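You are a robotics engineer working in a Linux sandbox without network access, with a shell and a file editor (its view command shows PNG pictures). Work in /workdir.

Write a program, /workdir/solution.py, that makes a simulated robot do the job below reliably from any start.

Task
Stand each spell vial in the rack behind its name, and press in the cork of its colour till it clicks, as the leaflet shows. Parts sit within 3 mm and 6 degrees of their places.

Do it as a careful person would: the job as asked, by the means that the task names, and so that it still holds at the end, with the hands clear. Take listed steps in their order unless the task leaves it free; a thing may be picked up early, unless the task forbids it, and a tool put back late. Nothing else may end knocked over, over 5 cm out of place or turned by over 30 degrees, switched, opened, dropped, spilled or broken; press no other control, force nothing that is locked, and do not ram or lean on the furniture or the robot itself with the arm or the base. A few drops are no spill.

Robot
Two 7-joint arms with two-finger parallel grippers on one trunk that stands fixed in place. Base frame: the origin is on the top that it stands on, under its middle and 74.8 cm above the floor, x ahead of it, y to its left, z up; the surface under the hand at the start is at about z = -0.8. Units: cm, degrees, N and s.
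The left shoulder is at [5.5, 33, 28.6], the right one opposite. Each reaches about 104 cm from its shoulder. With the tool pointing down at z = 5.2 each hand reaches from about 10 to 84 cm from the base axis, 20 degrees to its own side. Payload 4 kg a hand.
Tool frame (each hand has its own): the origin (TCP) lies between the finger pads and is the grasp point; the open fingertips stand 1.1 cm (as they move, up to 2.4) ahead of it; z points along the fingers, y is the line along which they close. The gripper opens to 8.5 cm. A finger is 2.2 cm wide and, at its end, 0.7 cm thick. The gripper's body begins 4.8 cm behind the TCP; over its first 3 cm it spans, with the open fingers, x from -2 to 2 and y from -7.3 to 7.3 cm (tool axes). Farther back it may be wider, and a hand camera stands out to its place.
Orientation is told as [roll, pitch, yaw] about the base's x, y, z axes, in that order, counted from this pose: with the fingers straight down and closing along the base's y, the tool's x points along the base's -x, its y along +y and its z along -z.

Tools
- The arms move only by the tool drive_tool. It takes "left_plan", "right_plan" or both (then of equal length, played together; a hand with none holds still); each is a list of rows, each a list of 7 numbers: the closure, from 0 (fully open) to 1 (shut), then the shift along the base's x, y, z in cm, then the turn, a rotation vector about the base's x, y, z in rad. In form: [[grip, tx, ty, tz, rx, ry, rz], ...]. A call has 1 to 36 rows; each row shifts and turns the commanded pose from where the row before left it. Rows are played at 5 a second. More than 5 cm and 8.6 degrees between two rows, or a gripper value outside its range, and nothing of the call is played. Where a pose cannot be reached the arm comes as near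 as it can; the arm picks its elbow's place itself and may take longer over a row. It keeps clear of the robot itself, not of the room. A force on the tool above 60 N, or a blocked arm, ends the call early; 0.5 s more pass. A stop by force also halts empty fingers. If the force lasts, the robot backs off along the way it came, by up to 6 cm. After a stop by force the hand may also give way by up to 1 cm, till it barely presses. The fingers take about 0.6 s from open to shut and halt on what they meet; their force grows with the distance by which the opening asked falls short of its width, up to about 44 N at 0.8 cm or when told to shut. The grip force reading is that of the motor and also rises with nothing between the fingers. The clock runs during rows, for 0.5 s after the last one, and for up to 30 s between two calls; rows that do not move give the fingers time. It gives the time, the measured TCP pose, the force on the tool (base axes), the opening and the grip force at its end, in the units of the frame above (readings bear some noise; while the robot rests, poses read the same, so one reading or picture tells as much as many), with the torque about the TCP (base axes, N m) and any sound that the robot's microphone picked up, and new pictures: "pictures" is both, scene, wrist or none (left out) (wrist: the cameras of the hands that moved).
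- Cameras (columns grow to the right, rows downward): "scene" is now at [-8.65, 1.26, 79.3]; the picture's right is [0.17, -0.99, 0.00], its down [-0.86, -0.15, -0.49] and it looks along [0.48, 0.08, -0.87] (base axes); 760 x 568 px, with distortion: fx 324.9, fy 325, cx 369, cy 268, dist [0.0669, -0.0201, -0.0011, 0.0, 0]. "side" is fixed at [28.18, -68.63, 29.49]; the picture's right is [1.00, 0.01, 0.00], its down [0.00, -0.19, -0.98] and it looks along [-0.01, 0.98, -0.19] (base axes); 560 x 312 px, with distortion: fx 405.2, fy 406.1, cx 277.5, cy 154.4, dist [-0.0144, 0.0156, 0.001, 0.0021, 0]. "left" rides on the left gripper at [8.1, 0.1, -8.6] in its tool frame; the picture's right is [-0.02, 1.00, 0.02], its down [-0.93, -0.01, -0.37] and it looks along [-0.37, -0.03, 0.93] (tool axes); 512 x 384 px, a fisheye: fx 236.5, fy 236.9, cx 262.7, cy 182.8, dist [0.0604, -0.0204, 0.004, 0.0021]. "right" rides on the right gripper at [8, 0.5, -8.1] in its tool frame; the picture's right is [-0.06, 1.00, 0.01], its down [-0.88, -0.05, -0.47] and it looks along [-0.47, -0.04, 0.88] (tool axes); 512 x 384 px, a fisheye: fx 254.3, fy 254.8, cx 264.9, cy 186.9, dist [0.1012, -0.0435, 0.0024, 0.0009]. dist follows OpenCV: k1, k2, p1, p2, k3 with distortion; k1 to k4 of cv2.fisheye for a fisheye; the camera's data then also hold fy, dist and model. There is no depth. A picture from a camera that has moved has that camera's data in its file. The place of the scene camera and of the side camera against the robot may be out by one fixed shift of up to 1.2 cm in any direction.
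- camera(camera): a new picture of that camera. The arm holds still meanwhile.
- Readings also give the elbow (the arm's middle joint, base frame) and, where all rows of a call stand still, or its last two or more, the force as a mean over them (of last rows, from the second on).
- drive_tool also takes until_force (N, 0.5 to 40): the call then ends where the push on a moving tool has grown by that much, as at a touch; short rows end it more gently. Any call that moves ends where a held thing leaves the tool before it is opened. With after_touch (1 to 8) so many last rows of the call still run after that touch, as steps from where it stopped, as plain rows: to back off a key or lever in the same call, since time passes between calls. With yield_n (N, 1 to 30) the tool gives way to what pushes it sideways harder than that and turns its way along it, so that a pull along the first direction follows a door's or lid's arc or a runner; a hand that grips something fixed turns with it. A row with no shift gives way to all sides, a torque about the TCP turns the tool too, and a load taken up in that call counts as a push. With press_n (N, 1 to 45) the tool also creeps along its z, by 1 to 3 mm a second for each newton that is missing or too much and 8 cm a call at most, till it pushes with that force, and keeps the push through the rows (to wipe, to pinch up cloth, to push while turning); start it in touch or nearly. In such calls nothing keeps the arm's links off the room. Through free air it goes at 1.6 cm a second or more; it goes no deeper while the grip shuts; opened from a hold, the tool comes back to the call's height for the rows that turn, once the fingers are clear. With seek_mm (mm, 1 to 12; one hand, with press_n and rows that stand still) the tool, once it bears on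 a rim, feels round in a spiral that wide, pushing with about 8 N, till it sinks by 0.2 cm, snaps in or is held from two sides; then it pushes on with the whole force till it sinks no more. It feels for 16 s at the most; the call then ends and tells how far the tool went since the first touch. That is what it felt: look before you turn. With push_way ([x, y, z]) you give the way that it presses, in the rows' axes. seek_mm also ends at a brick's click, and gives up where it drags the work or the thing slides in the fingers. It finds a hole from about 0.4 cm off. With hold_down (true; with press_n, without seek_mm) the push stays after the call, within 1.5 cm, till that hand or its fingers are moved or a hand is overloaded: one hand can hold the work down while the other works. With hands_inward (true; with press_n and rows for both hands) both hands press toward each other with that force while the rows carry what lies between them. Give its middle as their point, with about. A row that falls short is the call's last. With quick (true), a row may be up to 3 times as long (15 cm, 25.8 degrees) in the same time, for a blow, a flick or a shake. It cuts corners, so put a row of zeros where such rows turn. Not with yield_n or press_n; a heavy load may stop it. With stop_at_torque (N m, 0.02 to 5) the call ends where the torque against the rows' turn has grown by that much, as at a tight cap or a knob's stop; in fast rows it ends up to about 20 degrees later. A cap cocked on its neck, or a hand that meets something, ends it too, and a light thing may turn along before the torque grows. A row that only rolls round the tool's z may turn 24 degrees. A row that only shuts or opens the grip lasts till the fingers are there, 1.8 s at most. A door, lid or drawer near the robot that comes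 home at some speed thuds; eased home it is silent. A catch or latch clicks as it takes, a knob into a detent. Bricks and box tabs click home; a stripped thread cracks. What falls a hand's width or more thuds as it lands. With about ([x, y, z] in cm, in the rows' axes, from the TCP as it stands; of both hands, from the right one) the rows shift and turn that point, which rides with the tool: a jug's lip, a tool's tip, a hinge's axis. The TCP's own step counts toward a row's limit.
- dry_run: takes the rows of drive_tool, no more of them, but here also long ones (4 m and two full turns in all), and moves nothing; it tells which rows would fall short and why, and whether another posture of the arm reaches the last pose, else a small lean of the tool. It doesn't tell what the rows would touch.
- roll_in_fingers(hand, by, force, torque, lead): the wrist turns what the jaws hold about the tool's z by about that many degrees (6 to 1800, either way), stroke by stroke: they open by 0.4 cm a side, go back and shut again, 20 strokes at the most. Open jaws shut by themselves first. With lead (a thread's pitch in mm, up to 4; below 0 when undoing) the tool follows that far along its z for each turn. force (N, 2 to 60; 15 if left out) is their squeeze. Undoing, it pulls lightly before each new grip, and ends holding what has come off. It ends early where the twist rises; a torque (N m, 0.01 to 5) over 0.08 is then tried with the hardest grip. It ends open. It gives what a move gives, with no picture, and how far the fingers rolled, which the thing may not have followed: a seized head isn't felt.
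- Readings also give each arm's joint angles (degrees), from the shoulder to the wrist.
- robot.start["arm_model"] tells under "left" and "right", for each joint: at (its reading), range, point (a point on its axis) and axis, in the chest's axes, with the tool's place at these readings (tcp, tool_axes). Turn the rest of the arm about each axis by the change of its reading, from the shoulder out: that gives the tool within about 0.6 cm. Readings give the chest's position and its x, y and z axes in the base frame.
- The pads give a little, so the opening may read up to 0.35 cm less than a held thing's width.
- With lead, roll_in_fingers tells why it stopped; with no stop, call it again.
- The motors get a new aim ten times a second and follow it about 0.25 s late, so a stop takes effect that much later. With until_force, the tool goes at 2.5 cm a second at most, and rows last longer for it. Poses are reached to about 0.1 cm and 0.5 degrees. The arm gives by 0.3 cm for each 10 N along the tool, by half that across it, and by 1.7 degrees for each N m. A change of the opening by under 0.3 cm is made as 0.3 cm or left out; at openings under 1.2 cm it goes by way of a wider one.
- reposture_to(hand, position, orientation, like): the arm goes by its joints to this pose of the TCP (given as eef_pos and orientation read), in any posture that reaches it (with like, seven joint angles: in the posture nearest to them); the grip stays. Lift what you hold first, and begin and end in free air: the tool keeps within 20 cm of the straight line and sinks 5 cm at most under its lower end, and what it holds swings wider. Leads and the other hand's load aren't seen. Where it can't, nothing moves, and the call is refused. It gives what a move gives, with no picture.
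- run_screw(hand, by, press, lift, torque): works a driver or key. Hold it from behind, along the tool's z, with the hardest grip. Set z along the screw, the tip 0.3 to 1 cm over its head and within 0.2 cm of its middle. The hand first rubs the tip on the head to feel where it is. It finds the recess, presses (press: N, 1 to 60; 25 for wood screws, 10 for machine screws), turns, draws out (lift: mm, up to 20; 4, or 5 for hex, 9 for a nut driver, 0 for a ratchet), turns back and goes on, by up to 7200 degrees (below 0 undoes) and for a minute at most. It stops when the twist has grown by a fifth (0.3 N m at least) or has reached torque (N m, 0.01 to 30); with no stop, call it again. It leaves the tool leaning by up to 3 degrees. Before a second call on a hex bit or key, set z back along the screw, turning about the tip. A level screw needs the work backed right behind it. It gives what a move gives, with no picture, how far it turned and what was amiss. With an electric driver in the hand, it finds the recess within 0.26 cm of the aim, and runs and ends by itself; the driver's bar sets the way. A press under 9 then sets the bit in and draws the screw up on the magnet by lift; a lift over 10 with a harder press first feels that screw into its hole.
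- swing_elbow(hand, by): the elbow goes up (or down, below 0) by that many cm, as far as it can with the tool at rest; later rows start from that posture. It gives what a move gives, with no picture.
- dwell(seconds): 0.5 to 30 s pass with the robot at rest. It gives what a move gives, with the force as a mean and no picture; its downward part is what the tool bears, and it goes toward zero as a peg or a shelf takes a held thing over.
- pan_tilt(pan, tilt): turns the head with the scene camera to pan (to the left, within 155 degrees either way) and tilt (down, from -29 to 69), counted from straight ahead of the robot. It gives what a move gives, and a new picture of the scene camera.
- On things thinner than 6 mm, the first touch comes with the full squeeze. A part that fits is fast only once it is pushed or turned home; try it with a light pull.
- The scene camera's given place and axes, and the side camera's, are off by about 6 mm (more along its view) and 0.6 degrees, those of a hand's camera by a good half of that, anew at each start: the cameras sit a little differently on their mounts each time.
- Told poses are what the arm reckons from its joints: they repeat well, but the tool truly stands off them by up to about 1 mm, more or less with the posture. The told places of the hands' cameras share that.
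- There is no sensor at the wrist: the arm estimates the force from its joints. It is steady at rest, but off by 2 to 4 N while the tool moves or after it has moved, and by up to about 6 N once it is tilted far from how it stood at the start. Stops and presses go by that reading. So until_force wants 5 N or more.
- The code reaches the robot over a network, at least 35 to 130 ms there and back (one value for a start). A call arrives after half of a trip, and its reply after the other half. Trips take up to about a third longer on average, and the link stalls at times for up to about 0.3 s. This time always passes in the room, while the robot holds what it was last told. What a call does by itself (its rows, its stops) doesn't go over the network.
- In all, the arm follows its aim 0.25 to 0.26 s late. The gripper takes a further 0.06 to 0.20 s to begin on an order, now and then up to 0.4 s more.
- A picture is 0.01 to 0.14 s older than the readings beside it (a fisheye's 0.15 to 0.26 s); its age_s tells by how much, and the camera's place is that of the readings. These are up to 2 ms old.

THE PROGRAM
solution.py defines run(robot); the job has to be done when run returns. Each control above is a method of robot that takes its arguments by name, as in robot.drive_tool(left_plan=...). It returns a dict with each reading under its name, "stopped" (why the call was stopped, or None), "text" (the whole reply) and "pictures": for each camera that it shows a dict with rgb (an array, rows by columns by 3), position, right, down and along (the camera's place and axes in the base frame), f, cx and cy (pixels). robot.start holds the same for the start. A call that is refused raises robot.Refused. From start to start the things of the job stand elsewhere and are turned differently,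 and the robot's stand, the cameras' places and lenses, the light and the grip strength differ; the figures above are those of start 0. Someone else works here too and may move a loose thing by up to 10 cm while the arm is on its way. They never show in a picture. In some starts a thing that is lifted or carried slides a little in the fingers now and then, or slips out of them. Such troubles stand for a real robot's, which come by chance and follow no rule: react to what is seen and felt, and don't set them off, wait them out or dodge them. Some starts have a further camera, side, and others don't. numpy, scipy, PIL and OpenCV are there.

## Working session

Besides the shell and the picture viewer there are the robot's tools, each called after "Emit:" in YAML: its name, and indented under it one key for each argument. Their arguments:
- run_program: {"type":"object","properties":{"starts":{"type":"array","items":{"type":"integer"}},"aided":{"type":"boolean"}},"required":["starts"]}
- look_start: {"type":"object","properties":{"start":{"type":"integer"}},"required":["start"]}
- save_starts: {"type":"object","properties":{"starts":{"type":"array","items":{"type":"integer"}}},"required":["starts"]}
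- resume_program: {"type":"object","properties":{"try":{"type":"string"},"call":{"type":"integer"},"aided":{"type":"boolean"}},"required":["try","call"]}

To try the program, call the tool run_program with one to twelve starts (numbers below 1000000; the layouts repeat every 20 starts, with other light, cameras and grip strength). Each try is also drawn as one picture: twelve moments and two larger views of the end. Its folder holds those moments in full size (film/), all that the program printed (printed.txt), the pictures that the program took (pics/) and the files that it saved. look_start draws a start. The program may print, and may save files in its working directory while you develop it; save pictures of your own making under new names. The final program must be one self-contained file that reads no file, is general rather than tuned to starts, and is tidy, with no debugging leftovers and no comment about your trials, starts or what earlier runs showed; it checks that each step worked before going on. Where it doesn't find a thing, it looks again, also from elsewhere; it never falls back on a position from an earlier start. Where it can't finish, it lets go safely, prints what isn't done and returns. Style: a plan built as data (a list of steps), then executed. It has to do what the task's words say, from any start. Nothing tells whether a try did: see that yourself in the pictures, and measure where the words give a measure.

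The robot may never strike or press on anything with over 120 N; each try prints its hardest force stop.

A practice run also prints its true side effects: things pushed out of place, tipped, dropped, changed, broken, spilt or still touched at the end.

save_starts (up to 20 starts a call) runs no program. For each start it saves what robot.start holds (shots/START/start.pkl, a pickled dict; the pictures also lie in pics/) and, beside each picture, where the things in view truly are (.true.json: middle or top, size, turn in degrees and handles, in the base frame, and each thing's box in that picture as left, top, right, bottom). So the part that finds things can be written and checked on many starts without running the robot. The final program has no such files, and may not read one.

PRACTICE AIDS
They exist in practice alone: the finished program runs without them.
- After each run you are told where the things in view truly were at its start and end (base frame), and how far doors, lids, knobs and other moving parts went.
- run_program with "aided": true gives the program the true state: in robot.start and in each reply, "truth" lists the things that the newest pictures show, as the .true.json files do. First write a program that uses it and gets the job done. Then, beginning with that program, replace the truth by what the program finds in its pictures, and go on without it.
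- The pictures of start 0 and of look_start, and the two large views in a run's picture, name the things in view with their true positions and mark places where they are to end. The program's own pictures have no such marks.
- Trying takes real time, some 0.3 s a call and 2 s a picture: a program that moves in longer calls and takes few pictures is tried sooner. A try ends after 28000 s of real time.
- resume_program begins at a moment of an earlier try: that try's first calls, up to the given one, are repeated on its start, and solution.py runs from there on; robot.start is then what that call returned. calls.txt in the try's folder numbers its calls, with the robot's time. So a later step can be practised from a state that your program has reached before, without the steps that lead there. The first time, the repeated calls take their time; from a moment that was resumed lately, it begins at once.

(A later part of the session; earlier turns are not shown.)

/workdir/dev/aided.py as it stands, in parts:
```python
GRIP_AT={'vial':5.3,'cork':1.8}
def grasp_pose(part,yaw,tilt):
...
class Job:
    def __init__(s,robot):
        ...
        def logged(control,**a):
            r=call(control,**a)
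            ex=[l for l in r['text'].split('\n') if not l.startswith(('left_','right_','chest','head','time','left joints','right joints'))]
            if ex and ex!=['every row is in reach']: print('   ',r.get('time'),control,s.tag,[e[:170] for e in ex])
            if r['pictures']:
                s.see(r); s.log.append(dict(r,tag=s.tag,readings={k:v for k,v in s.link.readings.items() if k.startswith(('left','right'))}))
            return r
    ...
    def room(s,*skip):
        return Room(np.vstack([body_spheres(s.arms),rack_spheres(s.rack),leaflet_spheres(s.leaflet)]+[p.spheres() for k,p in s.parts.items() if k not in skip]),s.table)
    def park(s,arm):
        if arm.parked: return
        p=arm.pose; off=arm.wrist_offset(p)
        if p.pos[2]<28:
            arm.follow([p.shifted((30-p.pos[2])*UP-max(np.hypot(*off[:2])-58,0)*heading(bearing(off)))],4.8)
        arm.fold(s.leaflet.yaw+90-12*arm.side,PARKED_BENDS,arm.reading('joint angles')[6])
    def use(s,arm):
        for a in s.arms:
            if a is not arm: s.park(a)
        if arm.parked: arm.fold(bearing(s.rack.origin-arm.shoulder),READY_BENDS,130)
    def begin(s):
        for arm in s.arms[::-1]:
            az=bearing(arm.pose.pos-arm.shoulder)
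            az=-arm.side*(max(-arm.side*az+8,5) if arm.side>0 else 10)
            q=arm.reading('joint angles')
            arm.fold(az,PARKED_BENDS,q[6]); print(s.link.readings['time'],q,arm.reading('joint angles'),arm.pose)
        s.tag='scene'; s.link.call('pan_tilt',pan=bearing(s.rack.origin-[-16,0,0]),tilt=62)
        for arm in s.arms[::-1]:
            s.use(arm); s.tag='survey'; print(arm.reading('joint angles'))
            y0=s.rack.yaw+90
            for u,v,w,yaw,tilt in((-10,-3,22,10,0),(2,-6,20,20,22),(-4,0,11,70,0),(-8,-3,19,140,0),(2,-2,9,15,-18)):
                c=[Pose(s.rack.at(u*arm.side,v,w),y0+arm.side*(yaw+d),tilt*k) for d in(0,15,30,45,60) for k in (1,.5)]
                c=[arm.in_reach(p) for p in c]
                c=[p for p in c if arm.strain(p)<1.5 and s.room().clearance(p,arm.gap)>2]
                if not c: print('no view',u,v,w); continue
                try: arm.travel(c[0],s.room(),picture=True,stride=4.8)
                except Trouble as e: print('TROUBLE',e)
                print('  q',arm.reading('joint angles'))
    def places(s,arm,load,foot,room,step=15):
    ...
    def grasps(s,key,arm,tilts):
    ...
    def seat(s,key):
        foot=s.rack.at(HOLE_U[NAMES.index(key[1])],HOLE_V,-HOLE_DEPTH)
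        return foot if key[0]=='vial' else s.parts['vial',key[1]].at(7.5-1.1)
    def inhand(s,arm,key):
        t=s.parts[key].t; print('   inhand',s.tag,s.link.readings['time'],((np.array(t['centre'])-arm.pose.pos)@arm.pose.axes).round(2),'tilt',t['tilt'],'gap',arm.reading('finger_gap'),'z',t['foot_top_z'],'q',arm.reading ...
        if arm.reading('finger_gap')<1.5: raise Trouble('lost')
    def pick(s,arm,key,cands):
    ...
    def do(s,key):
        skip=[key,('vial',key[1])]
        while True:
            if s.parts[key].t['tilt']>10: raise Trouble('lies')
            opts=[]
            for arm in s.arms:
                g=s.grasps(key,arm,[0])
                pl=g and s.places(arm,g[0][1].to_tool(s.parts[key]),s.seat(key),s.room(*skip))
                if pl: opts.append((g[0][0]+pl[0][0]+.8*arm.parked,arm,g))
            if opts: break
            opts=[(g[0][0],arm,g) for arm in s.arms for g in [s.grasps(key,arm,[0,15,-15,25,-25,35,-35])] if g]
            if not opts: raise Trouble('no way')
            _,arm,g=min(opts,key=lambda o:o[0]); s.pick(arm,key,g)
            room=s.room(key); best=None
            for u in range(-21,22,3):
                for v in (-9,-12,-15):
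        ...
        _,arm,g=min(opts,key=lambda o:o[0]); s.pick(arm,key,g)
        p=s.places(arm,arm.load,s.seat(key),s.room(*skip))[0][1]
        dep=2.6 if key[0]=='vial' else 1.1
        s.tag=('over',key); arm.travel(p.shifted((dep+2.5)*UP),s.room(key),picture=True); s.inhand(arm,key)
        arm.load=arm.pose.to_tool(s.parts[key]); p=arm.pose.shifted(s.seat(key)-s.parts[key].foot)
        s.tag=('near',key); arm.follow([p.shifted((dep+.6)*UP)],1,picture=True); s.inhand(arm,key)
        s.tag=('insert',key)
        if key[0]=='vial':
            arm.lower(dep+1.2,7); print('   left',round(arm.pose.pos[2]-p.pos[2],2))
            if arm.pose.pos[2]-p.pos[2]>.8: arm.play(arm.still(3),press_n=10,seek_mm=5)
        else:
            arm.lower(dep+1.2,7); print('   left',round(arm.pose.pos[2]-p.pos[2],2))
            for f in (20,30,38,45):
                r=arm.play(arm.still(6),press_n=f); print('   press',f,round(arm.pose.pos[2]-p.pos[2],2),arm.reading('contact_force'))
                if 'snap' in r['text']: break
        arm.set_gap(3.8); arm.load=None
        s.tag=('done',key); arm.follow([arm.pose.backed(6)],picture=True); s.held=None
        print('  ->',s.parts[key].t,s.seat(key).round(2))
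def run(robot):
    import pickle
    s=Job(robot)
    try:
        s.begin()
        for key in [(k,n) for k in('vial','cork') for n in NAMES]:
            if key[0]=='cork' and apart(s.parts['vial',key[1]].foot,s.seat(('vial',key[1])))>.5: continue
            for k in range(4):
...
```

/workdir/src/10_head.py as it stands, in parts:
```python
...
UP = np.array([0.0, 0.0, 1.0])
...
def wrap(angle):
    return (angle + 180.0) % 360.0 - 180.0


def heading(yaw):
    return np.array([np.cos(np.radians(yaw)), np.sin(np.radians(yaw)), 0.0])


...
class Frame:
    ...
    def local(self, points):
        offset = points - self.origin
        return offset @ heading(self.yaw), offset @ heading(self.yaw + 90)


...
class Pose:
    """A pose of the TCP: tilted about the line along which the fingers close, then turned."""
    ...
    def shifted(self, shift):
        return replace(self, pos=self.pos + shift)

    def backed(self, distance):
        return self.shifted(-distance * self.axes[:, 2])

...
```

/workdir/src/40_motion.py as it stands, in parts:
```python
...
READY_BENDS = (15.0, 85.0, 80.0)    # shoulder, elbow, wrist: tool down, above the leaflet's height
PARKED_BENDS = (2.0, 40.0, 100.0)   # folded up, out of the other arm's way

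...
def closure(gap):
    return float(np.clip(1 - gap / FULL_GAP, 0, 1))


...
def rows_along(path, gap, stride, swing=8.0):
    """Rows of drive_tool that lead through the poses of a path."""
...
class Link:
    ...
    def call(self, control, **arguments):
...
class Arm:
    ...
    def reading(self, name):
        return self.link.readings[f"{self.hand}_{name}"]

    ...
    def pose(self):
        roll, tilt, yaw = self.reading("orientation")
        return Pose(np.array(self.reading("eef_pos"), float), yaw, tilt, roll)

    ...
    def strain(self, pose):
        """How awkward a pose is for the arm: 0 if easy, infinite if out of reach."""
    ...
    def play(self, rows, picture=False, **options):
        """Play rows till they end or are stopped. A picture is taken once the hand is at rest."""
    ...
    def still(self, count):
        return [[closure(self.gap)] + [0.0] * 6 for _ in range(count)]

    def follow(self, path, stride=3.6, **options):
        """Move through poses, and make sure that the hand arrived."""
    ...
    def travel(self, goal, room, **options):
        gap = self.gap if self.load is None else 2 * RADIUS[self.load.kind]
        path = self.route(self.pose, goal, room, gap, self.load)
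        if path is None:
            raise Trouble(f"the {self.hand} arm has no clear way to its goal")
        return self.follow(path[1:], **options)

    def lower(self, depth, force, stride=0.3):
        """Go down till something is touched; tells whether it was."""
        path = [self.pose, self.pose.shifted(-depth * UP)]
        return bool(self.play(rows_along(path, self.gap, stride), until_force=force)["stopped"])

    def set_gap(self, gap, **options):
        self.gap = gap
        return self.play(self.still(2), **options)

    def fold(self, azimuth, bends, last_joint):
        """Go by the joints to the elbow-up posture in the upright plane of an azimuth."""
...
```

```bash
cd /workdir/runs; sed 's/; the commanded pose.*//; s/Pose(pos=array//' 006_start0/printed.txt | cut -c1-210 | head -75
```

```text
2.7 [44.0, 20.0, -2.1, 80.7, 0.8, 79.2, 133.8] [13.8, 1.9, 4.4, 40.0, -0.5, 100.1, 134.1] ([ 46.86, -25.68,  69.64]), yaw=-42.9, tilt=-25.2, roll=29.4)
7.6 [-87.0, -23.7, -46.0, 115.5, -17.1, 81.9, -134.1] [-7.8, 2.7, -14.7, 39.2, 1.6, 100.3, -134.9] ([47.42, 29.22, 69.57]), yaw=-57.6, tilt=-25.3, roll=29.0)
[51.8, 15.1, -3.4, 85.0, 1.2, 79.9, 129.0]
  q [51.8, 18.6, 1.4, 95.1, -0.9, 66.2, 112.7]
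  q [47.1, 35.1, -2.2, 76.5, -20.8, 75.0, 110.6]
  q [61.4, 34.4, 15.1, 92.8, -10.5, 54.1, 60.5]
  q [75.9, 24.7, 34.0, 95.8, -15.0, 64.2, -4.8]
  q [72.9, 40.8, 9.0, 87.3, 15.5, 52.7, 82.5]
[35.3, 15.2, -2.8, 84.8, 0.7, 80.1, 129.4]
  q [23.7, 5.4, -0.7, 112.4, 0.2, 62.1, 152.2]
  q [30.3, 21.3, -1.7, 100.1, -15.3, 75.0, 141.5]
  q [39.5, 21.2, 10.0, 116.2, -5.5, 42.8, 90.7]
  q [44.8, 8.8, 19.5, 115.2, -3.5, 56.7, 23.5]
  q [56.6, 21.7, 3.2, 125.3, 32.1, 28.3, 90.3]
('vial', 'salt') right 1.83 ([28.23602065, 35.24369976,  5.41592583]), yaw=-82.0, tilt=15, roll=0.0)
   inhand ('gripped', ('vial', 'salt')) 84.6 [-0.31 -0.1   2.55] tilt 0 gap 2.48 z [-0.8, 6.7] q [72.2, 60.3, 8.7, 56.5, -18.9, 51.8, 39.4]
  relocate (0.3156679230935595, ([26.98452315, 25.90879635,  5.49      ]), yaw=-7.0, tilt=np.float64(14.900000000000002), roll=0.0))
   inhand ('aside', ('vial', 'salt')) 89.7 [-0.18  0.03  2.51] tilt 0 gap 2.48 z [0.7, 8.2] q [58.8, 60.1, -11.4, 55.0, -4.9, 70.2, 110.0]
    91.9 drive_tool ('aside', ('vial', 'salt')) ["stopped in row 8 (right hand): the force on the tool changed by as much as was asked
('vial', 'salt') right 0.0 ([26.5 , 26.  ,  5.45]), yaw=-7.0, tilt=0, roll=0.0)
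   inhand ('gripped', ('vial', 'salt')) 103.2 [-0.02  0.01  2.5 ] tilt 0 gap 2.48 z [-0.8, 6.7] q [68.9, 56.9, -4.3, 62.4, 4.4, 61.1, 99.7]
   inhand ('over', ('vial', 'salt')) 106.9 [-0.07  0.03  2.44] tilt 0 gap 2.48 z [5.3, 12.8] q [55.8, 55.4, -6.4, 53.6, 5.9, 71.2, 111.5]
   inhand ('near', ('vial', 'salt')) 108.5 [0.02 0.   2.5 ] tilt 0 gap 2.48 z [3.4, 10.9] q [56.4, 56.4, -5.0, 55.1, 4.8, 68.6, 111.9]
    111.9 drive_tool ('insert', ('vial', 'salt')) ["stopped in row 13 (right hand): the force on the tool changed by as much as was asked
   left 0.01
  -> {'name': 'salt vial', 'centre': [39.8, 21.8, 3.9], 'size': [2.5, 2.5, 7.5], 'yaw': -63.0, 'tilt': 0, 'foot_top_z': [0.2, 7.7]} [39.81 21.71  0.2 ]
('vial', 'ash') right 0.0 ([46.6 , -9.9 ,  5.45]), yaw=-7.0, tilt=0, roll=0.0)
   inhand ('gripped', ('vial', 'ash')) 124.6 [-0.02  0.05  2.51] tilt 0 gap 2.48 z [-0.8, 6.7] q [25.3, 40.3, -6.3, 101.0, 6.2, 39.1, 138.0]
   inhand ('over', ('vial', 'ash')) 129.2 [-0.05 -0.1   2.53] tilt 1 gap 2.48 z [5.3, 12.8] q [60.9, 48.6, 9.2, 67.9, -7.5, 64.0, 61.4]
   inhand ('near', ('vial', 'ash')) 130.7 [ 0.04 -0.1   2.47] tilt 0 gap 2.48 z [3.4, 10.9] q [60.5, 50.1, 8.9, 68.7, -7.5, 61.8, 61.6]
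    134.1 drive_tool ('insert', ('vial', 'ash')) ["stopped in row 13 (right hand): the force on the tool changed by as much as was asked
   left -0.06
  -> {'name': 'ash vial', 'centre': [39.2, 16.7, 3.9], 'size': [2.5, 2.5, 7.5], 'yaw': -154.0, 'tilt': 0, 'foot_top_z': [0.2, 7.7]} [39.2  16.75  0.2 ]
('vial', 'sage') right 1.5 ([20.3 , 30.4 ,  5.45]), yaw=128.0, tilt=0, roll=0.0)
   inhand ('gripped', ('vial', 'sage')) 149.7 [0.13 0.03 2.57] tilt 0 gap 2.48 z [-0.8, 6.7] q [93.0, 64.3, 42.2, 55.8, -39.6, 72.1, -109.4]
   inhand ('over', ('vial', 'sage')) 157.1 [ 0.2  -0.12  2.57] tilt 0 gap 2.48 z [5.4, 12.9] q [57.9, 42.7, 7.5, 79.9, -5.9, 57.5, 63.8]
   inhand ('near', ('vial', 'sage')) 158.7 [ 0.24 -0.1   2.5 ] tilt 0 gap 2.48 z [3.4, 10.9] q [57.6, 44.4, 7.1, 80.7, -6.0, 55.0, 63.8]
    162.1 drive_tool ('insert', ('vial', 'sage')) ["stopped in row 13 (right hand): the force on the tool changed by as much as was asked
   left -0.08
  -> {'name': 'sage vial', 'centre': [38.6, 11.8, 3.9], 'size': [2.5, 2.5, 7.5], 'yaw': -128.0, 'tilt': 0, 'foot_top_z': [0.2, 7.7]} [38.59 11.79  0.2 ]
('vial', 'rose') right 0.0 ([17.6 ,  1.4 ,  5.45]), yaw=-7.0, tilt=0, roll=0.0)
   inhand ('gripped', ('vial', 'rose')) 174.8 [0.05 0.05 2.5 ] tilt 0 gap 2.48 z [-0.8, 6.7] q [65.6, 32.0, -7.4, 121.4, 8.6, 26.9, 93.5]
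   inhand ('over', ('vial', 'rose')) 179.3 [ 0.01 -0.08  2.42] tilt 0 gap 2.48 z [5.3, 12.8] q [56.1, 38.3, 8.0, 89.4, -6.1, 52.7, 67.1]
   inhand ('near', ('vial', 'rose')) 180.9 [0.03 0.01 2.44] tilt 0 gap 2.48 z [3.3, 10.8] q [55.8, 40.0, 7.6, 90.4, -6.3, 49.9, 67.2]
    184.3 drive_tool ('insert', ('vial', 'rose')) ["stopped in row 13 (right hand): the force on the tool changed by as much as was asked
   left 0.01
  -> {'name': 'rose vial', 'centre': [38.0, 6.9, 3.9], 'size': [2.5, 2.5, 7.5], 'yaw': 32.0, 'tilt': 0, 'foot_top_z': [0.2, 7.7]} [37.98  6.82  0.2 ]
('vial', 'lavender') left 0.33 ([48.6 , 35.  ,  5.45]), yaw=-37.0, tilt=0, roll=0.0)
   inhand ('gripped', ('vial', 'lavender')) 212.8 [ 0.07 -0.07  2.55] tilt 0 gap 2.48 z [-0.8, 6.7] q [26.8, 43.1, 44.8, 110.3, -42.9, 44.9, -100.4]
   inhand ('over', ('vial', 'lavender')) 226.6 [ 0.15 -0.02  2.51] tilt 0 gap 2.48 z [5.2, 12.8] q [35.9, 32.1, -12.5, 103.0, 9.3, 46.0, 73.8]
   inhand ('near', ('vial', 'lavender')) 228.1 [0.22 0.   2.49] tilt 0 gap 2.48 z [3.4, 11.0] q [36.2, 34.0, -12.1, 104.0, 9.9, 43.3, 73.2]
    231.5 drive_tool ('insert', ('vial', 'lavender')) ["stopped in row 13 (left hand): the force on the tool changed by as much as was asked
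   left -0.04
  -> {'name': 'lavender vial', 'centre': [37.3, 1.8, 3.9], 'size': [2.5, 2.5, 7.5], 'yaw': -56.0, 'tilt': 0, 'foot_top_z': [0.2, 7.7]} [37.37  1.86  0.2 ]
('vial', 'marigold') left 0.0 ([ 38.4 , -16.5 ,   5.45]), yaw=-7.0, tilt=0, roll=0.0)
   inhand ('gripped', ('vial', 'marigold')) 244.2 [-0.01 -0.09  2.57] tilt 0 gap 2.48 z [-0.8, 6.7] q [44.5, 55.2, -25.1, 72.0, 24.5, 57.8, 114.0]
   inhand ('over', ('vial', 'marigold')) 248.6 [0.05 0.04 2.51] tilt 1 gap 2.48 z [5.3, 12.9] q [40.6, 35.7, -13.8, 96.0, 10.8, 50.0, 68.2]
   inhand ('near', ('vial', 'marigold')) 250.1 [0.06 0.06 2.51] tilt 1 gap 2.48 z [3.4, 10.9] q [40.6, 37.2, -13.6, 97.6, 11.4, 46.5, 67.8]
    253.4 drive_tool ('insert', ('vial', 'marigold')) ["stopped in row 13 (left hand): the force on the tool changed by as much as was asked
   left 0.01
  -> {'name': 'marigold vial', 'centre': [36.7, -3.1, 3.9], 'size': [2.5, 2.5, 7.5], 'yaw': -138.0, 'tilt': 0, 'foot_top_z': [0.2, 7.7]} [36.76 -3.1   0.2 ]
('cork', 'salt') right 0.0 ([18.8 , 13.3 ,  2.25]), yaw=-7.0, tilt=0, roll=0.0)
   inhand ('gripped', ('cork', 'salt')) 274.2 [0.05 0.01 1.75] tilt 1 gap 2.59 z [-0.8, 1.6] q [71.7, 44.9, -4.4, 99.0, 5.9, 36.7, 93.4]
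   inhand ('over', ('cork', 'salt')) 278.8 [0.08 0.03 1.79] tilt 0 gap 2.59 z [10.1, 12.5] q [56.7, 54.4, -4.3, 52.6, 4.0, 72.9, 112.6]
   inhand ('near', ('cork', 'salt')) 280.4 [0.06 0.   1.75] tilt 0 gap 2.59 z [8.3, 10.7] q [56.6, 55.5, -4.4, 53.8, 4.2, 70.6, 112.5]
    282.5 drive_tool ('insert', ('cork', 'salt')) ["stopped in row 8 (right hand): the force on the tool changed by as much as was asked
   left 0.42
   press 20 0.32 [-2.0, -6.5, 19.4]
   press 30 0.25 [-5.1, -9.9, 30.6]
   press 38 0.19 [-5.8, -10.6, 38.0]
   press 45 -1.3 [-4.1, -12.4, 33.8]
TROUBLE 293.3 ('done', ('cork', 'salt')) the right arm fell short of its goal
    None camera ('trouble', ('cork', 'salt')) ['taken']
  state ([39.78, 21.84, 11.9 ]), yaw=-7.1, tilt=-0.3, roll=0.1) 3.81 {'name': 'black cork', 'centre': [39.8, 21.8, 7.9], 'size': [2.6, 2.6, 2.4], 'yaw': -108.0, 'tilt': 0, 'foot_top_z': [6.7, 9.1]}
    None camera ('trouble', ('cork', 'salt')) ['taken']
```

View /workdir/runs/006_start5/film.png

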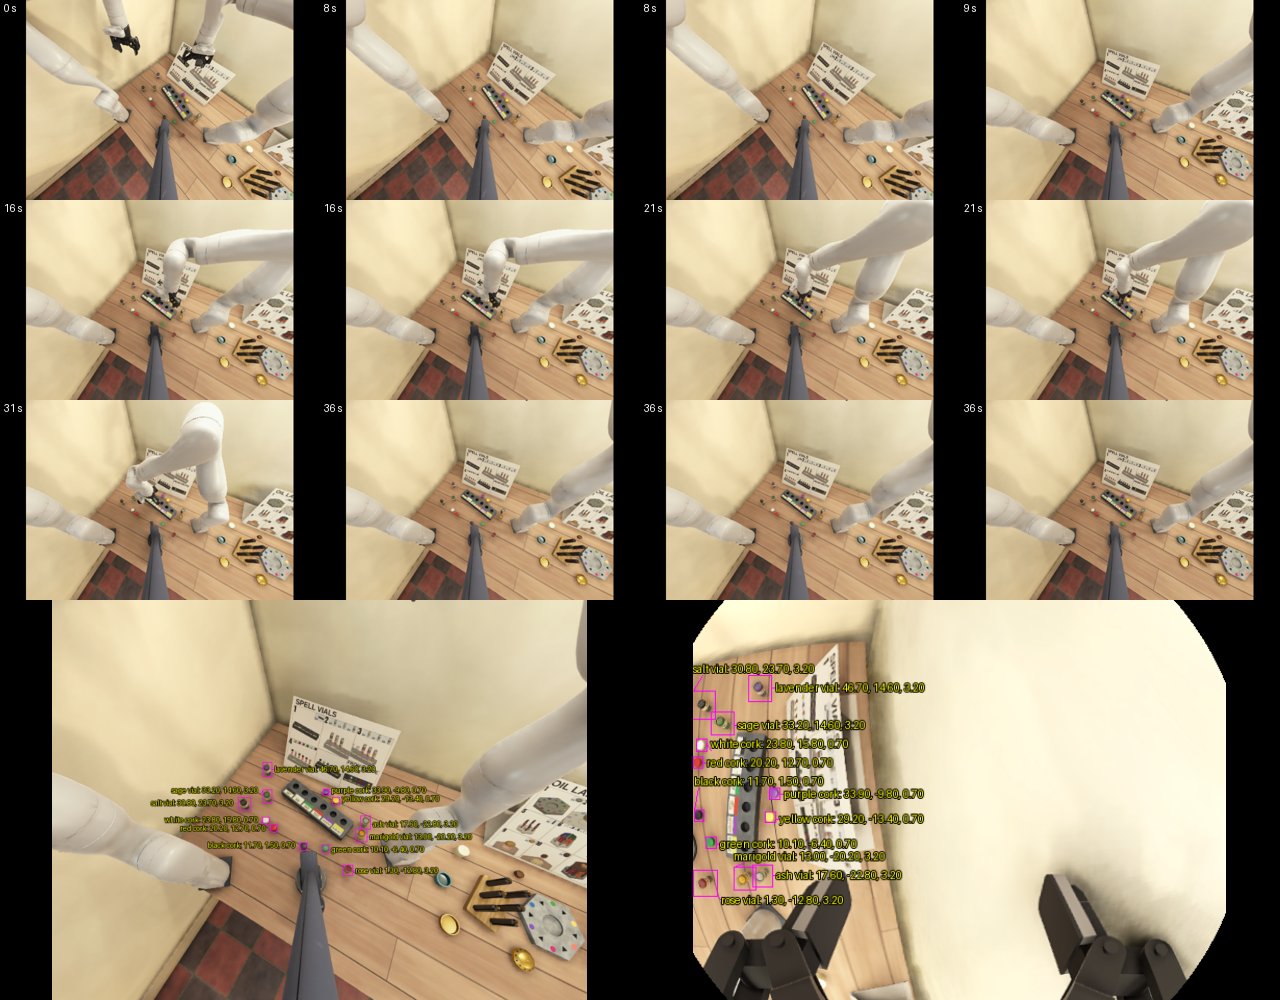

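```bash
cd /workdir/runs; sed 's/; the commanded pose[^]]*"//; s/Pose(pos=array//' 006_start0/printed.txt | grep -E "^\('cork|press|heard|   left|state \(" | sed "s/'size[^]]*]//" | cut -c1-190 | awk '/^\(.cork/{k=$2; n[k]++} n[k]<=1 || /heard/' | head -70; ls -la 006_start0
```

```text
   left 0.01
   left -0.06
   left -0.08
   left 0.01
   left -0.04
   left 0.01
('cork', 'salt') right 0.0 ([18.8 , 13.3 ,  2.25]), yaw=-7.0, tilt=0, roll=0.0)
   left 0.42
   press 20 0.32 [-2.0, -6.5, 19.4]
   press 30 0.25 [-5.1, -9.9, 30.6]
   press 38 0.19 [-5.8, -10.6, 38.0]
   press 45 -1.3 [-4.1, -12.4, 33.8]
  state ([39.78, 21.84, 11.9 ]), yaw=-7.1, tilt=-0.3, roll=0.1) 3.81 {'name': 'black cork', 'centre': [39.8, 21.8, 7.9], , 'yaw': -108.0, 'tilt': 0, 'foot_top_z': [6.7, 9.1]}
    389.7 drive_tool ('insert', ('cork', 'salt')) ['heard: snap']
('cork', 'ash') left 2.0 ([39.63942763, 28.62111231,  2.20740728]), yaw=83.0, tilt=15, roll=0.0)
    460.6 drive_tool ('insert', ('cork', 'ash')) ['heard: snap']
('cork', 'sage') right 0.56 ([26.7 , -8.1 ,  2.25]), yaw=-7.0, tilt=0, roll=0.0)
   left 0.29
   press 20 0.16 [-2.6, -2.6, 20.0]
    583.2 drive_tool ('insert', ('cork', 'sage')) ['heard: snap']
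   press 30 0.07 [-4.8, -7.9, 31.3]
  state ([38.56, 11.75, 13.81]), yaw=-51.9, tilt=0.0, roll=0.3) 3.81 {'name': 'green cork', 'centre': [38.6, 11.9, 7.8], , 'yaw': -158.0, 'tilt': 0, 'foot_top_z': [6.6, 9.0]}
('cork', 'rose') right 0.0 ([27.9 ,  4.6 ,  2.25]), yaw=-7.0, tilt=0, roll=0.0)
   left 0.4
   press 20 0.3 [-4.1, -4.6, 19.8]
   press 30 0.29 [-6.0, -7.1, 28.8]
    707.0 drive_tool ('insert', ('cork', 'rose')) ['heard: snap']
   press 38 -0.41 [-5.8, -9.1, 32.7]
  state ([38.07,  7.01, 13.4 ]), yaw=-51.9, tilt=0.0, roll=0.0) 3.81 {'name': 'red cork', 'centre': [38.0, 7.0, 7.8], , 'yaw': -131.0, 'tilt': 0, 'foot_top_z': [6.6, 9.0]}
('cork', 'lavender') right 1.17 ([46.1 , 13.9 ,  2.25]), yaw=-22.0, tilt=0, roll=0.0)
   left 0.35
   press 20 0.14 [-1.9, -2.6, 20.3]
   press 30 -0.12 [-3.7, -4.2, 28.8]
    830.6 drive_tool ('insert', ('cork', 'lavender')) ['heard: snap']
   press 38 -0.91 [-4.2, -5.5, 32.3]
  state ([37.44,  1.86, 13.08]), yaw=-6.8, tilt=0.0, roll=-0.1) 3.81 {'name': 'purple cork', 'centre': [37.4, 2.0, 7.8], , 'yaw': -74.0, 'tilt': 0, 'foot_top_z': [6.6, 9.0]}
('cork', 'marigold') right 3.9 ([44.5 ,  4.4 ,  2.25]), yaw=-157.0, tilt=0, roll=0.0)
   left 0.35
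   press 20 0.2 [-4.4, -3.3, 20.2]
   press 30 0.19 [-4.9, -5.0, 28.9]
   press 38 0.2 [-6.7, -6.8, 39.1]
   press 45 0.16 [-7.4, -7.2, 45.2]
  state ([36.93, -3.04, 13.62]), yaw=-52.2, tilt=0.0, roll=0.3) 3.81 {'name': 'yellow cork', 'centre': [36.9, -2.9, 7.9], , 'yaw': 136.0, 'tilt': 0, 'foot_top_z': [6.7, 9.1]}
    993.4 drive_tool ('insert', ('cork', 'marigold')) ['heard: snap']
total 177268
drwxr-xr-x 4 agent agent      4096 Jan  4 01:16 .
drwxr-xr-x 7 agent agent      4096 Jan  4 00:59 ..
-rw-r--r-- 1 agent agent     12445 Jan  1  1970 calls.txt
drwxr-xr-x 2 agent agent      4096 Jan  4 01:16 film
-rw-r--r-- 1 agent agent   1519625 Jan  1  1970 film.png
-rw-r--r-- 1 agent agent 179871097 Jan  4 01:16 log.pkl
drwxr-xr-x 2 agent agent     20480 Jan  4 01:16 pics
-rw-r--r-- 1 agent agent     38708 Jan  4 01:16 printed.txt
-rw-r--r-- 1 agent agent     25772 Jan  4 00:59 solution.py
```

```bash
cd /workdir; rm runs/006_start5/log.pkl; awk '$2>250 && $2<272' runs/006_start0/calls.txt; df -h /workdir | tail -1; free -g
cat > dev/exp_press.py <<'EOF'
def run(robot):
    s=Job(robot); arm=s.arms[1]; s.arms[0].parked=True
    s.link.call('camera',camera='scene')
    def rep(r,p): print('     left',round(arm.pose.pos[2]-p.pos[2],2),(arm.pose.pos-p.pos)[:2].round(2),arm.reading('orientation'),arm.reading('contact_force'),arm.reading('finger_gap'),'SNAP' if 'snap' in r['text'] else '')
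    for name,mode in (('salt','top'),('marigold','high'),('sage','toprows'),('rose','high'),('lavender','toprows')):
        key=('cork',name); GRIP_AT['cork']=2.35 if mode=='high' else 1.8
        skip=[key,('vial',name)]
        s.pick(arm,key,s.grasps(key,arm,[0]))
        p=s.places(arm,arm.load,s.seat(key),s.room(*skip))[0][1]
        arm.travel(p.shifted(3*UP),s.room(key)); arm.follow([p.shifted(1.7*UP)],1)
        print(mode)
        arm.lower(2.3,7); rep(s.link.readings,p)
        def rows(p,n):
            for k in range(n):
                f=np.array(arm.reading('contact_force'))
                r=arm.play([[closure(arm.gap),f[0]*.012,f[1]*.012,-.2,0,0,0]]+arm.still(2)); rep(r,p)
                if 'snap' in r['text'] or arm.reading('contact_force')[2]>48: break
        if mode=='high': rows(p,12)
        else: rows(p,2)
        arm.set_gap(3.8); arm.load=None
        arm.play(rows_along([arm.pose,arm.pose.shifted(3*UP)],arm.gap,2),picture=True); print(s.parts[key].t,s.parts['vial',name].t)
        if mode!='high':
            arm.set_gap(0); q=replace(p,pos=s.seat(key)+4.8*UP); arm.follow([q.shifted(.8*UP)]); arm.lower(2,7); rep(s.link.readings,q)
            if mode=='top':
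                for f in (20,26,32,38,45):
                    r=arm.play(arm.still(5),press_n=f); rep(r,q)
                    if 'snap' in r['text']: break
            else: rows(q,12)
            arm.play(rows_along([arm.pose,arm.pose.shifted(4*UP)],arm.gap,1),picture=True); print(s.parts[key].t,s.parts['vial',name].t)
        s.held=None
EOF
cat src/10_head.py src/40_motion.py dev/aided.py dev/exp_press.py > solution.py
```

```text
91 250.1 s drive_tool
92 253.4 s drive_tool
93 254.8 s drive_tool
94 256.4 s drive_tool
95 257.9 s drive_tool
96 260.4 s reposture_to
97 264.4 s reposture_to
98 264.5 s dry_run
99 268.0 s drive_tool
/dev/vda        252G  1.9G   80G   3% /
               total        used        free      shared  buff/cache   available
Mem:               3           0           3           0           0           3
Swap:              0           0           0
```

Emit:
resume_program:
  try: "006_start0"
  call: 97
  aided: true

```text
start 0: the program ran to its end; ended at 424 s after 101 calls; force stops 0; side effects: none; picture: runs/007_start0/film.png
truly, at the start (base frame, cm): salt vial middle [28.2, 35.5, 2.9], turned -138.0 degrees; ash vial middle [46.6, -9.9, 2.9], turned -94.0 degrees; sage vial middle [20.3, 30.4, 2.9], turned 67.0 degrees; rose vial middle [17.6, 1.4, 2.9], turned 91.0 degrees; lavender vial middle [48.6, 35.0, 2.9], turned -146.0 degrees; marigold vial middle [38.4, -16.5, 2.9], turned 162.0 degrees; black cork middle [18.8, 13.3, 0.4], turned -99.0 degrees; white cork middle [39.6, 28.3, 0.4], turned -112.0 degrees; green cork middle [26.7, -8.1, 0.4], turned -114.0 degrees; red cork middle [27.9, 4.6, 0.4], turned -86.0 degrees; purple cork middle [46.1, 13.9, 0.4], turned -90.0 degrees; yellow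 cork middle [44.5, 4.4, 0.4], turned 30.0 degrees; vial rack middle [36.7, 9.5, 1.0], turned -97.0 degrees; leaflet middle [63.5, 3.8, 12.4], turned -97.0 degrees
truly, at the end (base frame, cm): salt vial middle [39.8, 21.7, 3.9], turned -61.0 degrees; ash vial middle [39.2, 16.8, 3.9], turned -154.0 degrees; sage vial middle [38.6, 11.8, 3.9], turned -128.0 degrees; rose vial middle [38.0, 6.9, 3.9], turned 32.0 degrees; lavender vial middle [37.4, 1.9, 3.9], turned -56.0 degrees; marigold vial middle [36.8, -3.1, 3.9], turned -138.0 degrees; black cork middle [39.8, 21.7, 7.8], turned -99.0 degrees; white cork middle [39.6, 28.3, 0.4], turned -112.0 degrees; green cork middle [38.6, 11.8, 7.8], turned -111.0 degrees; red cork middle [38.0, 6.9, 7.8], turned -131.0 degrees; purple cork middle [37.4, 1.9, 7.8], turned -121.0 degrees; yellow cork middle [36.8, -3.1, 7.8], turned 29.0 degrees; vial rack middle [36.7, 9.5, 1.0], turned -97.0 degrees; leaflet middle [63.5, 3.8, 12.4], turned -97.0 degrees; candle cup middle [27.1, -39.3, 0.4], turned -102.0 degrees
.1] 2.57 SNAP
{'name': 'red cork', 'centre': [38.0, 6.9, 7.8], 'size': [2.6, 2.6, 2.4], 'yaw': -131.0, 'tilt': 0, 'foot_top_z': [6.6, 9.0]} {'name': 'rose vial', 'centre': [38.0, 6.9, 3.9], 'size': [2.5, 2.5, 7.5], 'yaw': 32.0, 'tilt': 0, 'foot_top_z': [0.2, 7.7]}
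('cork', 'lavender') right 0.92 Pose(pos=array([46.1 , 13.9 ,  2.25]), yaw=-22.0, tilt=0, roll=0.0)
   inhand ('gripped', ('cork', 'lavender')) 393.6 [-0.04 -0.04  1.81] tilt 0 gap 2.59 z [-0.8, 1.6] q [46.4, 58.4, -6.3, 65.9, 6.4, 56.1, 104.7]
toprows
    400.2 drive_tool ('lift', ('cork', 'lavender')) ["stopped in row 7 (right hand): the force on the tool changed by as much as was asked; the commanded pose now lies on the row's line, as far along as the tool got"]
     left 0.4 [0.04 0.05] [0.0, 0.4, -51.9] [0.9, -0.3, 1.6] 2.59 
     left 0.39 [0.06 0.07] [0.0, 0.4, -51.9] [0.4, -0.5, 5.0] 2.59 
     left 0.37 [0.05 0.08] [0.2, 0.5, -51.9] [0.6, -1.2, 8.0] 2.59 
{'name': 'purple cork', 'centre': [37.3, 1.8, 7.9], 'size': [2.6, 2.6, 2.4], 'yaw': -121.0, 'tilt': 0, 'foot_top_z': [6.7, 9.1]} {'name': 'lavender vial', 'centre': [37.3, 1.8, 3.9], 'size': [2.5, 2.5, 7.5], 'yaw': -56.0, 'tilt': 0, 'foot_top_z': [0.2, 7.7]}
    410.1 drive_tool ('lift', ('cork', 'lavender')) ["stopped in row 5 (right hand): the force on the tool changed by as much as was asked; the commanded pose now lies on the row's line, as far along as the tool got"]
     left 0.15 [0.02 0.06] [-0.1, 0.0, -52.3] [0.8, -0.7, 1.0] 0.0 
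     left 0.14 [0.01 0.04] [0.0, 0.0, -52.3] [0.8, -0.6, 3.4] 0.0 
     left 0.13 [0.04 0.04] [0.0, 0.1, -52.2] [-0.4, -0.6, 7.4] 0.0 
     left 0.13 [0.03 0.04] [0.2, 0.1, -52.3] [0.0, -0.9, 10.7] 0.0 
     left 0.12 [0.07 0.1 ] [0.3, 0.1, -52.3] [0.1, -0.7, 14.1] 0.0 
     left 0.11 [0.11 0.15] [0.3, 0.1, -52.3] [-0.7, -1.2, 16.7] 0.0 
     left 0.1 [0.12 0.14] [0.5, 0.1, -52.3] [-0.7, -1.1, 20.4] 0.0 
     left 0.09 [0.16 0.17] [0.6, 0.1, -52.3] [-1.3, -1.3, 24.0] 0.0 
     left 0.08 [0.16 0.21] [0.7, 0.1, -52.3] [-1.6, -1.4, 27.3] 0.0 
     left 0.06 [0.17 0.21] [0.7, 0.2, -52.3] [-2.7, -1.8, 31.3] 0.0 
    421.9 drive_tool ('lift', ('cork', 'lavender')) ['heard: snap']
     left -0.03 [0.16 0.17] [0.7, 0.1, -52.3] [-3.5, -2.6, 33.9] 0.0 SNAP
{'name': 'purple cork', 'centre': [37.4, 1.9, 7.8], 'size': [2.6, 2.6, 2.4], 'yaw': -121.0, 'tilt': 0, 'foot_top_z': [6.6, 9.0]} {'name': 'lavender vial', 'centre': [37.4, 1.9, 3.9], 'size': [2.5, 2.5, 7.5], 'yaw': -56.0, 'tilt': 0, 'foot_top_z': [0.2, 7.7]}
```

```bash
cd /workdir/runs; d=$(ls -d */ | tail -1); grep -v -E "inhand|stopped in row" $d/printed.txt | sed "s/'size[^]]*]//g; s/Pose(pos=array//" | cut -c1-260
```

```text
    None camera start ['taken']
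('cork', 'salt') right 0.0 ([18.8 , 13.3 ,  2.25]), yaw=-7.0, tilt=0, roll=0.0)
top
     left 0.42 [ 0.05 -0.02] [-0.2, -0.2, -6.6] [-0.3, 0.3, 0.8] 2.59 
     left 0.41 [ 0.01 -0.06] [-0.2, -0.3, -6.6] [0.3, 0.4, 3.0] 2.59 
     left 0.38 [ 0.03 -0.04] [-0.2, -0.3, -6.6] [-0.6, -0.6, 5.5] 2.59 
{'name': 'black cork', 'centre': [39.8, 21.8, 7.9], , 'yaw': -99.0, 'tilt': 0, 'foot_top_z': [6.7, 9.1]} {'name': 'salt vial', 'centre': [39.8, 21.8, 3.9], , 'yaw': -63.0, 'tilt': 0, 'foot_top_z': [0.2, 7.7]}
     left 0.15 [-0.03  0.03] [0.2, 0.0, -7.0] [-0.4, -1.3, 0.8] 0.0 
     left 0.11 [0.11 0.21] [0.9, -0.2, -7.0] [-2.5, -5.2, 19.1] 0.0 
     left 0.09 [0.14 0.31] [1.0, -0.3, -7.1] [-2.9, -6.5, 25.7] 0.0 
    295.4 drive_tool ('lift', ('cork', 'salt')) ['heard: snap']
     left 0.01 [0.16 0.39] [1.1, -0.2, -7.1] [-4.9, -8.7, 31.4] 0.0 SNAP
{'name': 'black cork', 'centre': [39.8, 21.7, 7.8], , 'yaw': -99.0, 'tilt': 0, 'foot_top_z': [6.6, 9.0]} {'name': 'salt vial', 'centre': [39.8, 21.7, 3.9], , 'yaw': -61.0, 'tilt': 0, 'foot_top_z': [0.2, 7.7]}
('cork', 'marigold') right 0.0 ([44.5,  4.4,  2.8]), yaw=-7.0, tilt=0, roll=0.0)
high
     left 0.19 [-0.01 -0.02] [-0.1, 0.1, -7.0] [-0.2, -0.9, 0.6] 2.57 
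     left 0.18 [0.01 0.  ] [0.0, 0.1, -7.0] [-0.6, -1.4, 4.0] 2.57 
     left 0.17 [ 0.01 -0.02] [0.1, 0.0, -7.0] [-0.2, -0.9, 7.6] 2.57 
     left 0.16 [0.03 0.  ] [0.1, -0.1, -7.0] [-0.3, -1.8, 11.8] 2.57 
     left 0.16 [0.08 0.01] [0.2, -0.1, -7.0] [-0.9, -2.2, 15.7] 2.57 
    319.2 drive_tool ('lift', ('cork', 'marigold')) ['heard: snap']
     left 0.06 [0.05 0.03] [0.1, -0.1, -7.0] [-1.2, -3.0, 17.6] 2.57 SNAP
{'name': 'yellow cork', 'centre': [36.8, -3.1, 7.8], , 'yaw': 29.0, 'tilt': 0, 'foot_top_z': [6.6, 9.0]} {'name': 'marigold vial', 'centre': [36.8, -3.1, 3.9], , 'yaw': -138.0, 'tilt': 0, 'foot_top_z': [0.2, 7.7]}
('cork', 'sage') right 0.56 ([26.7 , -8.1 ,  2.25]), yaw=-7.0, tilt=0, roll=0.0)
toprows
     left 0.4 [ 0.01 -0.04] [0.4, -0.4, -6.9] [-1.2, -0.8, 1.6] 2.57 
     left 0.38 [ 0.01 -0.06] [0.0, -0.6, -7.0] [-1.0, -0.2, 4.0] 2.57 
     left 0.36 [ 0.02 -0.04] [0.0, -0.6, -7.0] [-1.5, -0.6, 7.0] 2.57 
{'name': 'green cork', 'centre': [38.6, 11.8, 7.9], , 'yaw': -111.0, 'tilt': 0, 'foot_top_z': [6.7, 9.1]} {'name': 'sage vial', 'centre': [38.6, 11.8, 3.9], , 'yaw': -128.0, 'tilt': 0, 'foot_top_z': [0.2, 7.7]}
     left 0.16 [-0.01  0.04] [0.3, -0.3, -7.0] [-0.4, 0.3, 0.8] 0.0 
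     left 0.15 [0.01 0.07] [0.4, -0.4, -7.0] [-0.4, -0.3, 3.5] 0.0 
     left 0.13 [0.05 0.15] [0.5, -0.4, -7.0] [-0.6, -0.4, 6.5] 0.0 
     left 0.12 [0.06 0.16] [0.6, -0.5, -7.0] [-0.4, -0.4, 9.7] 0.0 
     left 0.12 [0.07 0.21] [0.3, -0.3, -6.9] [-1.3, -1.1, 13.0] 0.0 
     left 0.11 [0.08 0.2 ] [0.4, -0.3, -6.9] [-1.9, -1.7, 16.0] 0.0 
     left 0.1 [0.07 0.21] [0.5, -0.4, -7.0] [-1.4, -1.3, 17.1] 0.0 
     left 0.08 [0.07 0.23] [0.5, -0.5, -7.0] [-1.9, -2.2, 20.2] 0.0 
    356.4 drive_tool ('lift', ('cork', 'sage')) ['heard: snap']
     left -0.03 [0.05 0.2 ] [0.6, -0.4, -6.9] [-2.7, -1.9, 22.1] 0.0 SNAP
{'name': 'green cork', 'centre': [38.6, 11.8, 7.8], , 'yaw': -111.0, 'tilt': 0, 'foot_top_z': [6.6, 9.0]} {'name': 'sage vial', 'centre': [38.6, 11.8, 3.9], , 'yaw': -128.0, 'tilt': 0, 'foot_top_z': [0.2, 7.7]}
('cork', 'rose') right 0.0 ([27.9,  4.6,  2.8]), yaw=-7.0, tilt=0, roll=0.0)
high
     left 0.17 [0.05 0.04] [-0.2, 0.3, -52.0] [-0.2, -0.5, 1.9] 2.57 
     left 0.16 [0.02 0.04] [0.0, 0.3, -52.1] [-0.3, -0.8, 4.0] 2.57 
     left 0.15 [0.07 0.06] [-0.1, 0.3, -52.1] [-0.9, -1.7, 7.8] 2.57 
     left 0.14 [0.07 0.06] [0.0, 0.3, -52.1] [-1.1, -2.5, 11.4] 2.57 
     left 0.13 [0.09 0.05] [0.1, 0.3, -52.0] [-1.9, -2.4, 14.6] 2.57 
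     left 0.12 [0.09 0.05] [0.2, 0.3, -52.1] [-1.7, -2.9, 17.8] 2.57 
    381.6 drive_tool ('lift', ('cork', 'rose')) ['heard: snap']
     left 0.07 [0.08 0.05] [0.1, 0.3, -52.1] [-1.8, -3.4, 20.1] 2.57 SNAP
{'name': 'red cork', 'centre': [38.0, 6.9, 7.8], , 'yaw': -131.0, 'tilt': 0, 'foot_top_z': [6.6, 9.0]} {'name': 'rose vial', 'centre': [38.0, 6.9, 3.9], , 'yaw': 32.0, 'tilt': 0, 'foot_top_z': [0.2, 7.7]}
('cork', 'lavender') right 0.92 ([46.1 , 13.9 ,  2.25]), yaw=-22.0, tilt=0, roll=0.0)
toprows
     left 0.4 [0.04 0.05] [0.0, 0.4, -51.9] [0.9, -0.3, 1.6] 2.59 
     left 0.39 [0.06 0.07] [0.0, 0.4, -51.9] [0.4, -0.5, 5.0] 2.59 
     left 0.37 [0.05 0.08] [0.2, 0.5, -51.9] [0.6, -1.2, 8.0] 2.59 
{'name': 'purple cork', 'centre': [37.3, 1.8, 7.9], , 'yaw': -121.0, 'tilt': 0, 'foot_top_z': [6.7, 9.1]} {'name': 'lavender vial', 'centre': [37.3, 1.8, 3.9], , 'yaw': -56.0, 'tilt': 0, 'foot_top_z': [0.2, 7.7]}
     left 0.15 [0.02 0.06] [-0.1, 0.0, -52.3] [0.8, -0.7, 1.0] 0.0 
     left 0.14 [0.01 0.04] [0.0, 0.0, -52.3] [0.8, -0.6, 3.4] 0.0 
     left 0.13 [0.04 0.04] [0.0, 0.1, -52.2] [-0.4, -0.6, 7.4] 0.0 
     left 0.13 [0.03 0.04] [0.2, 0.1, -52.3] [0.0, -0.9, 10.7] 0.0 
     left 0.12 [0.07 0.1 ] [0.3, 0.1, -52.3] [0.1, -0.7, 14.1] 0.0 
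     left 0.11 [0.11 0.15] [0.3, 0.1, -52.3] [-0.7, -1.2, 16.7] 0.0 
     left 0.1 [0.12 0.14] [0.5, 0.1, -52.3] [-0.7, -1.1, 20.4] 0.0 
     left 0.09 [0.16 0.17] [0.6, 0.1, -52.3] [-1.3, -1.3, 24.0] 0.0 
     left 0.08 [0.16 0.21] [0.7, 0.1, -52.3] [-1.6, -1.4, 27.3] 0.0 
     left 0.06 [0.17 0.21] [0.7, 0.2, -52.3] [-2.7, -1.8, 31.3] 0.0 
    421.9 drive_tool ('lift', ('cork', 'lavender')) ['heard: snap']
     left -0.03 [0.16 0.17] [0.7, 0.1, -52.3] [-3.5, -2.6, 33.9] 0.0 SNAP
{'name': 'purple cork', 'centre': [37.4, 1.9, 7.8], , 'yaw': -121.0, 'tilt': 0, 'foot_top_z': [6.6, 9.0]} {'name': 'lavender vial', 'centre': [37.4, 1.9, 3.9], , 'yaw': -56.0, 'tilt': 0, 'foot_top_z': [0.2, 7.7]}
```

```bash
cd /workdir; rm -f runs/006_start0/log.pkl; python3 - <<'EOF'
s=open('dev/aided.py').read()
s=s.replace("s.log.append(dict(r,tag=s.tag,","s.log.append(dict(r,pictures={c:{k:v for k,v in p.items() if k!='rgb'} for c,p in r['pictures'].items()},tag=s.tag,")
s=s.replace("arm.fold(s.leaflet.yaw+90-12*arm.side,PARKED_BENDS,arm.reading('joint angles')[6])",
"""for inward in range(5,70,5):
            az=-arm.side*inward
            if arm.side*wrap(s.leaflet.yaw+90-az)>=10 and s.leaflet.local(arm.shoulder+36*heading(az))[1]<8: break
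        arm.fold(az,PARKED_BENDS,arm.reading('joint angles')[6])""")
s=s.replace("az=-arm.side*(max(-arm.side*az+8,5) if arm.side>0 else 10)","az=-arm.side*np.clip(-arm.side*az+12,10,45)")
s=s.replace("g=s.grasps(key,arm,[0])\n","g=s.grasps(key,arm,[0,15,-15,25,-25]); g=[c for c in g if c[1].tilt==g[0][1].tilt]\n")
a=s.index("        else:\n            arm.lower(dep+1.2,7)"); b=s.index("        print('  ->'")
s=s[:a]+"""        else:
            arm.lower(dep+1.2,7); print('   left',round(arm.pose.pos[2]-p.pos[2],2))
            if arm.pose.pos[2]-p.pos[2]>.7: arm.play(arm.still(3),press_n=10,seek_mm=5,push_way=[0,0,-1])
        arm.set_gap(3.8); arm.load=None
        s.tag=('done',key); arm.follow([arm.pose.backed(6)],picture=True); s.held=None
        if key[0]=='cork' and abs(s.parts[key].foot[2]-s.seat(key)[2])<.4:
            s.tag=('press',key); arm.set_gap(0); q=Pose(s.seat(key)+4.8*UP,p.yaw)
            if arm.strain(q)==np.inf:
                arm=[a for a in s.arms if a is not arm][0]; s.use(arm); arm.set_gap(0); q=Pose(q.pos,s.rack.yaw+90)
            arm.travel(q.shifted(1.5*UP),s.room()); arm.lower(2.5,7); tot=np.zeros(3); print('   top',round(arm.pose.pos[2]-q.pos[2],2))
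            for k in range(10):
                f=np.array(arm.reading('contact_force')); d=np.r_[f[:2]*.02,-.35 if k else -.7]; tot+=d
                r=arm.play([[1,*(d/2),0,0,0]]*2)
                if 'snap' in r['text'] or arm.reading('contact_force')[2]>49 or r['stopped']: break
            print('   pressed',round(arm.pose.pos[2]-q.pos[2],2),arm.reading('contact_force'),tot.round(2),'SNAP' if 'snap' in r['text'] else 'NOSNAP')
            arm.play([[1,*(-tot/3),0,0,0]]*3+[[1,0,0,2,0,0,0]]*2); s.tag=('pressed',key); arm.set_gap(6,picture=True)
"""+s[b:]
s=s.replace("arm.play(arm.still(3),press_n=10,seek_mm=5)","arm.play(arm.still(3),press_n=10,seek_mm=5,push_way=[0,0,-1])")
s=s.replace("GRIP_AT={'vial':5.3,'cork':1.8}","GRIP_AT={'vial':5.3,'cork':2.1}")
open('dev/aided.py','w').write(s)
s=open('src/40_motion.py').read()
s=s.replace("PARKED_BENDS = (2.0, 40.0, 100.0)","PARKED_BENDS = (2.0, 45.0, 108.0)")
open('src/40_motion.py','w').write(s)
EOF
cat src/10_head.py src/40_motion.py dev/aided.py > solution.py; python3 -c "import solution"
```

```text
(no output)
```

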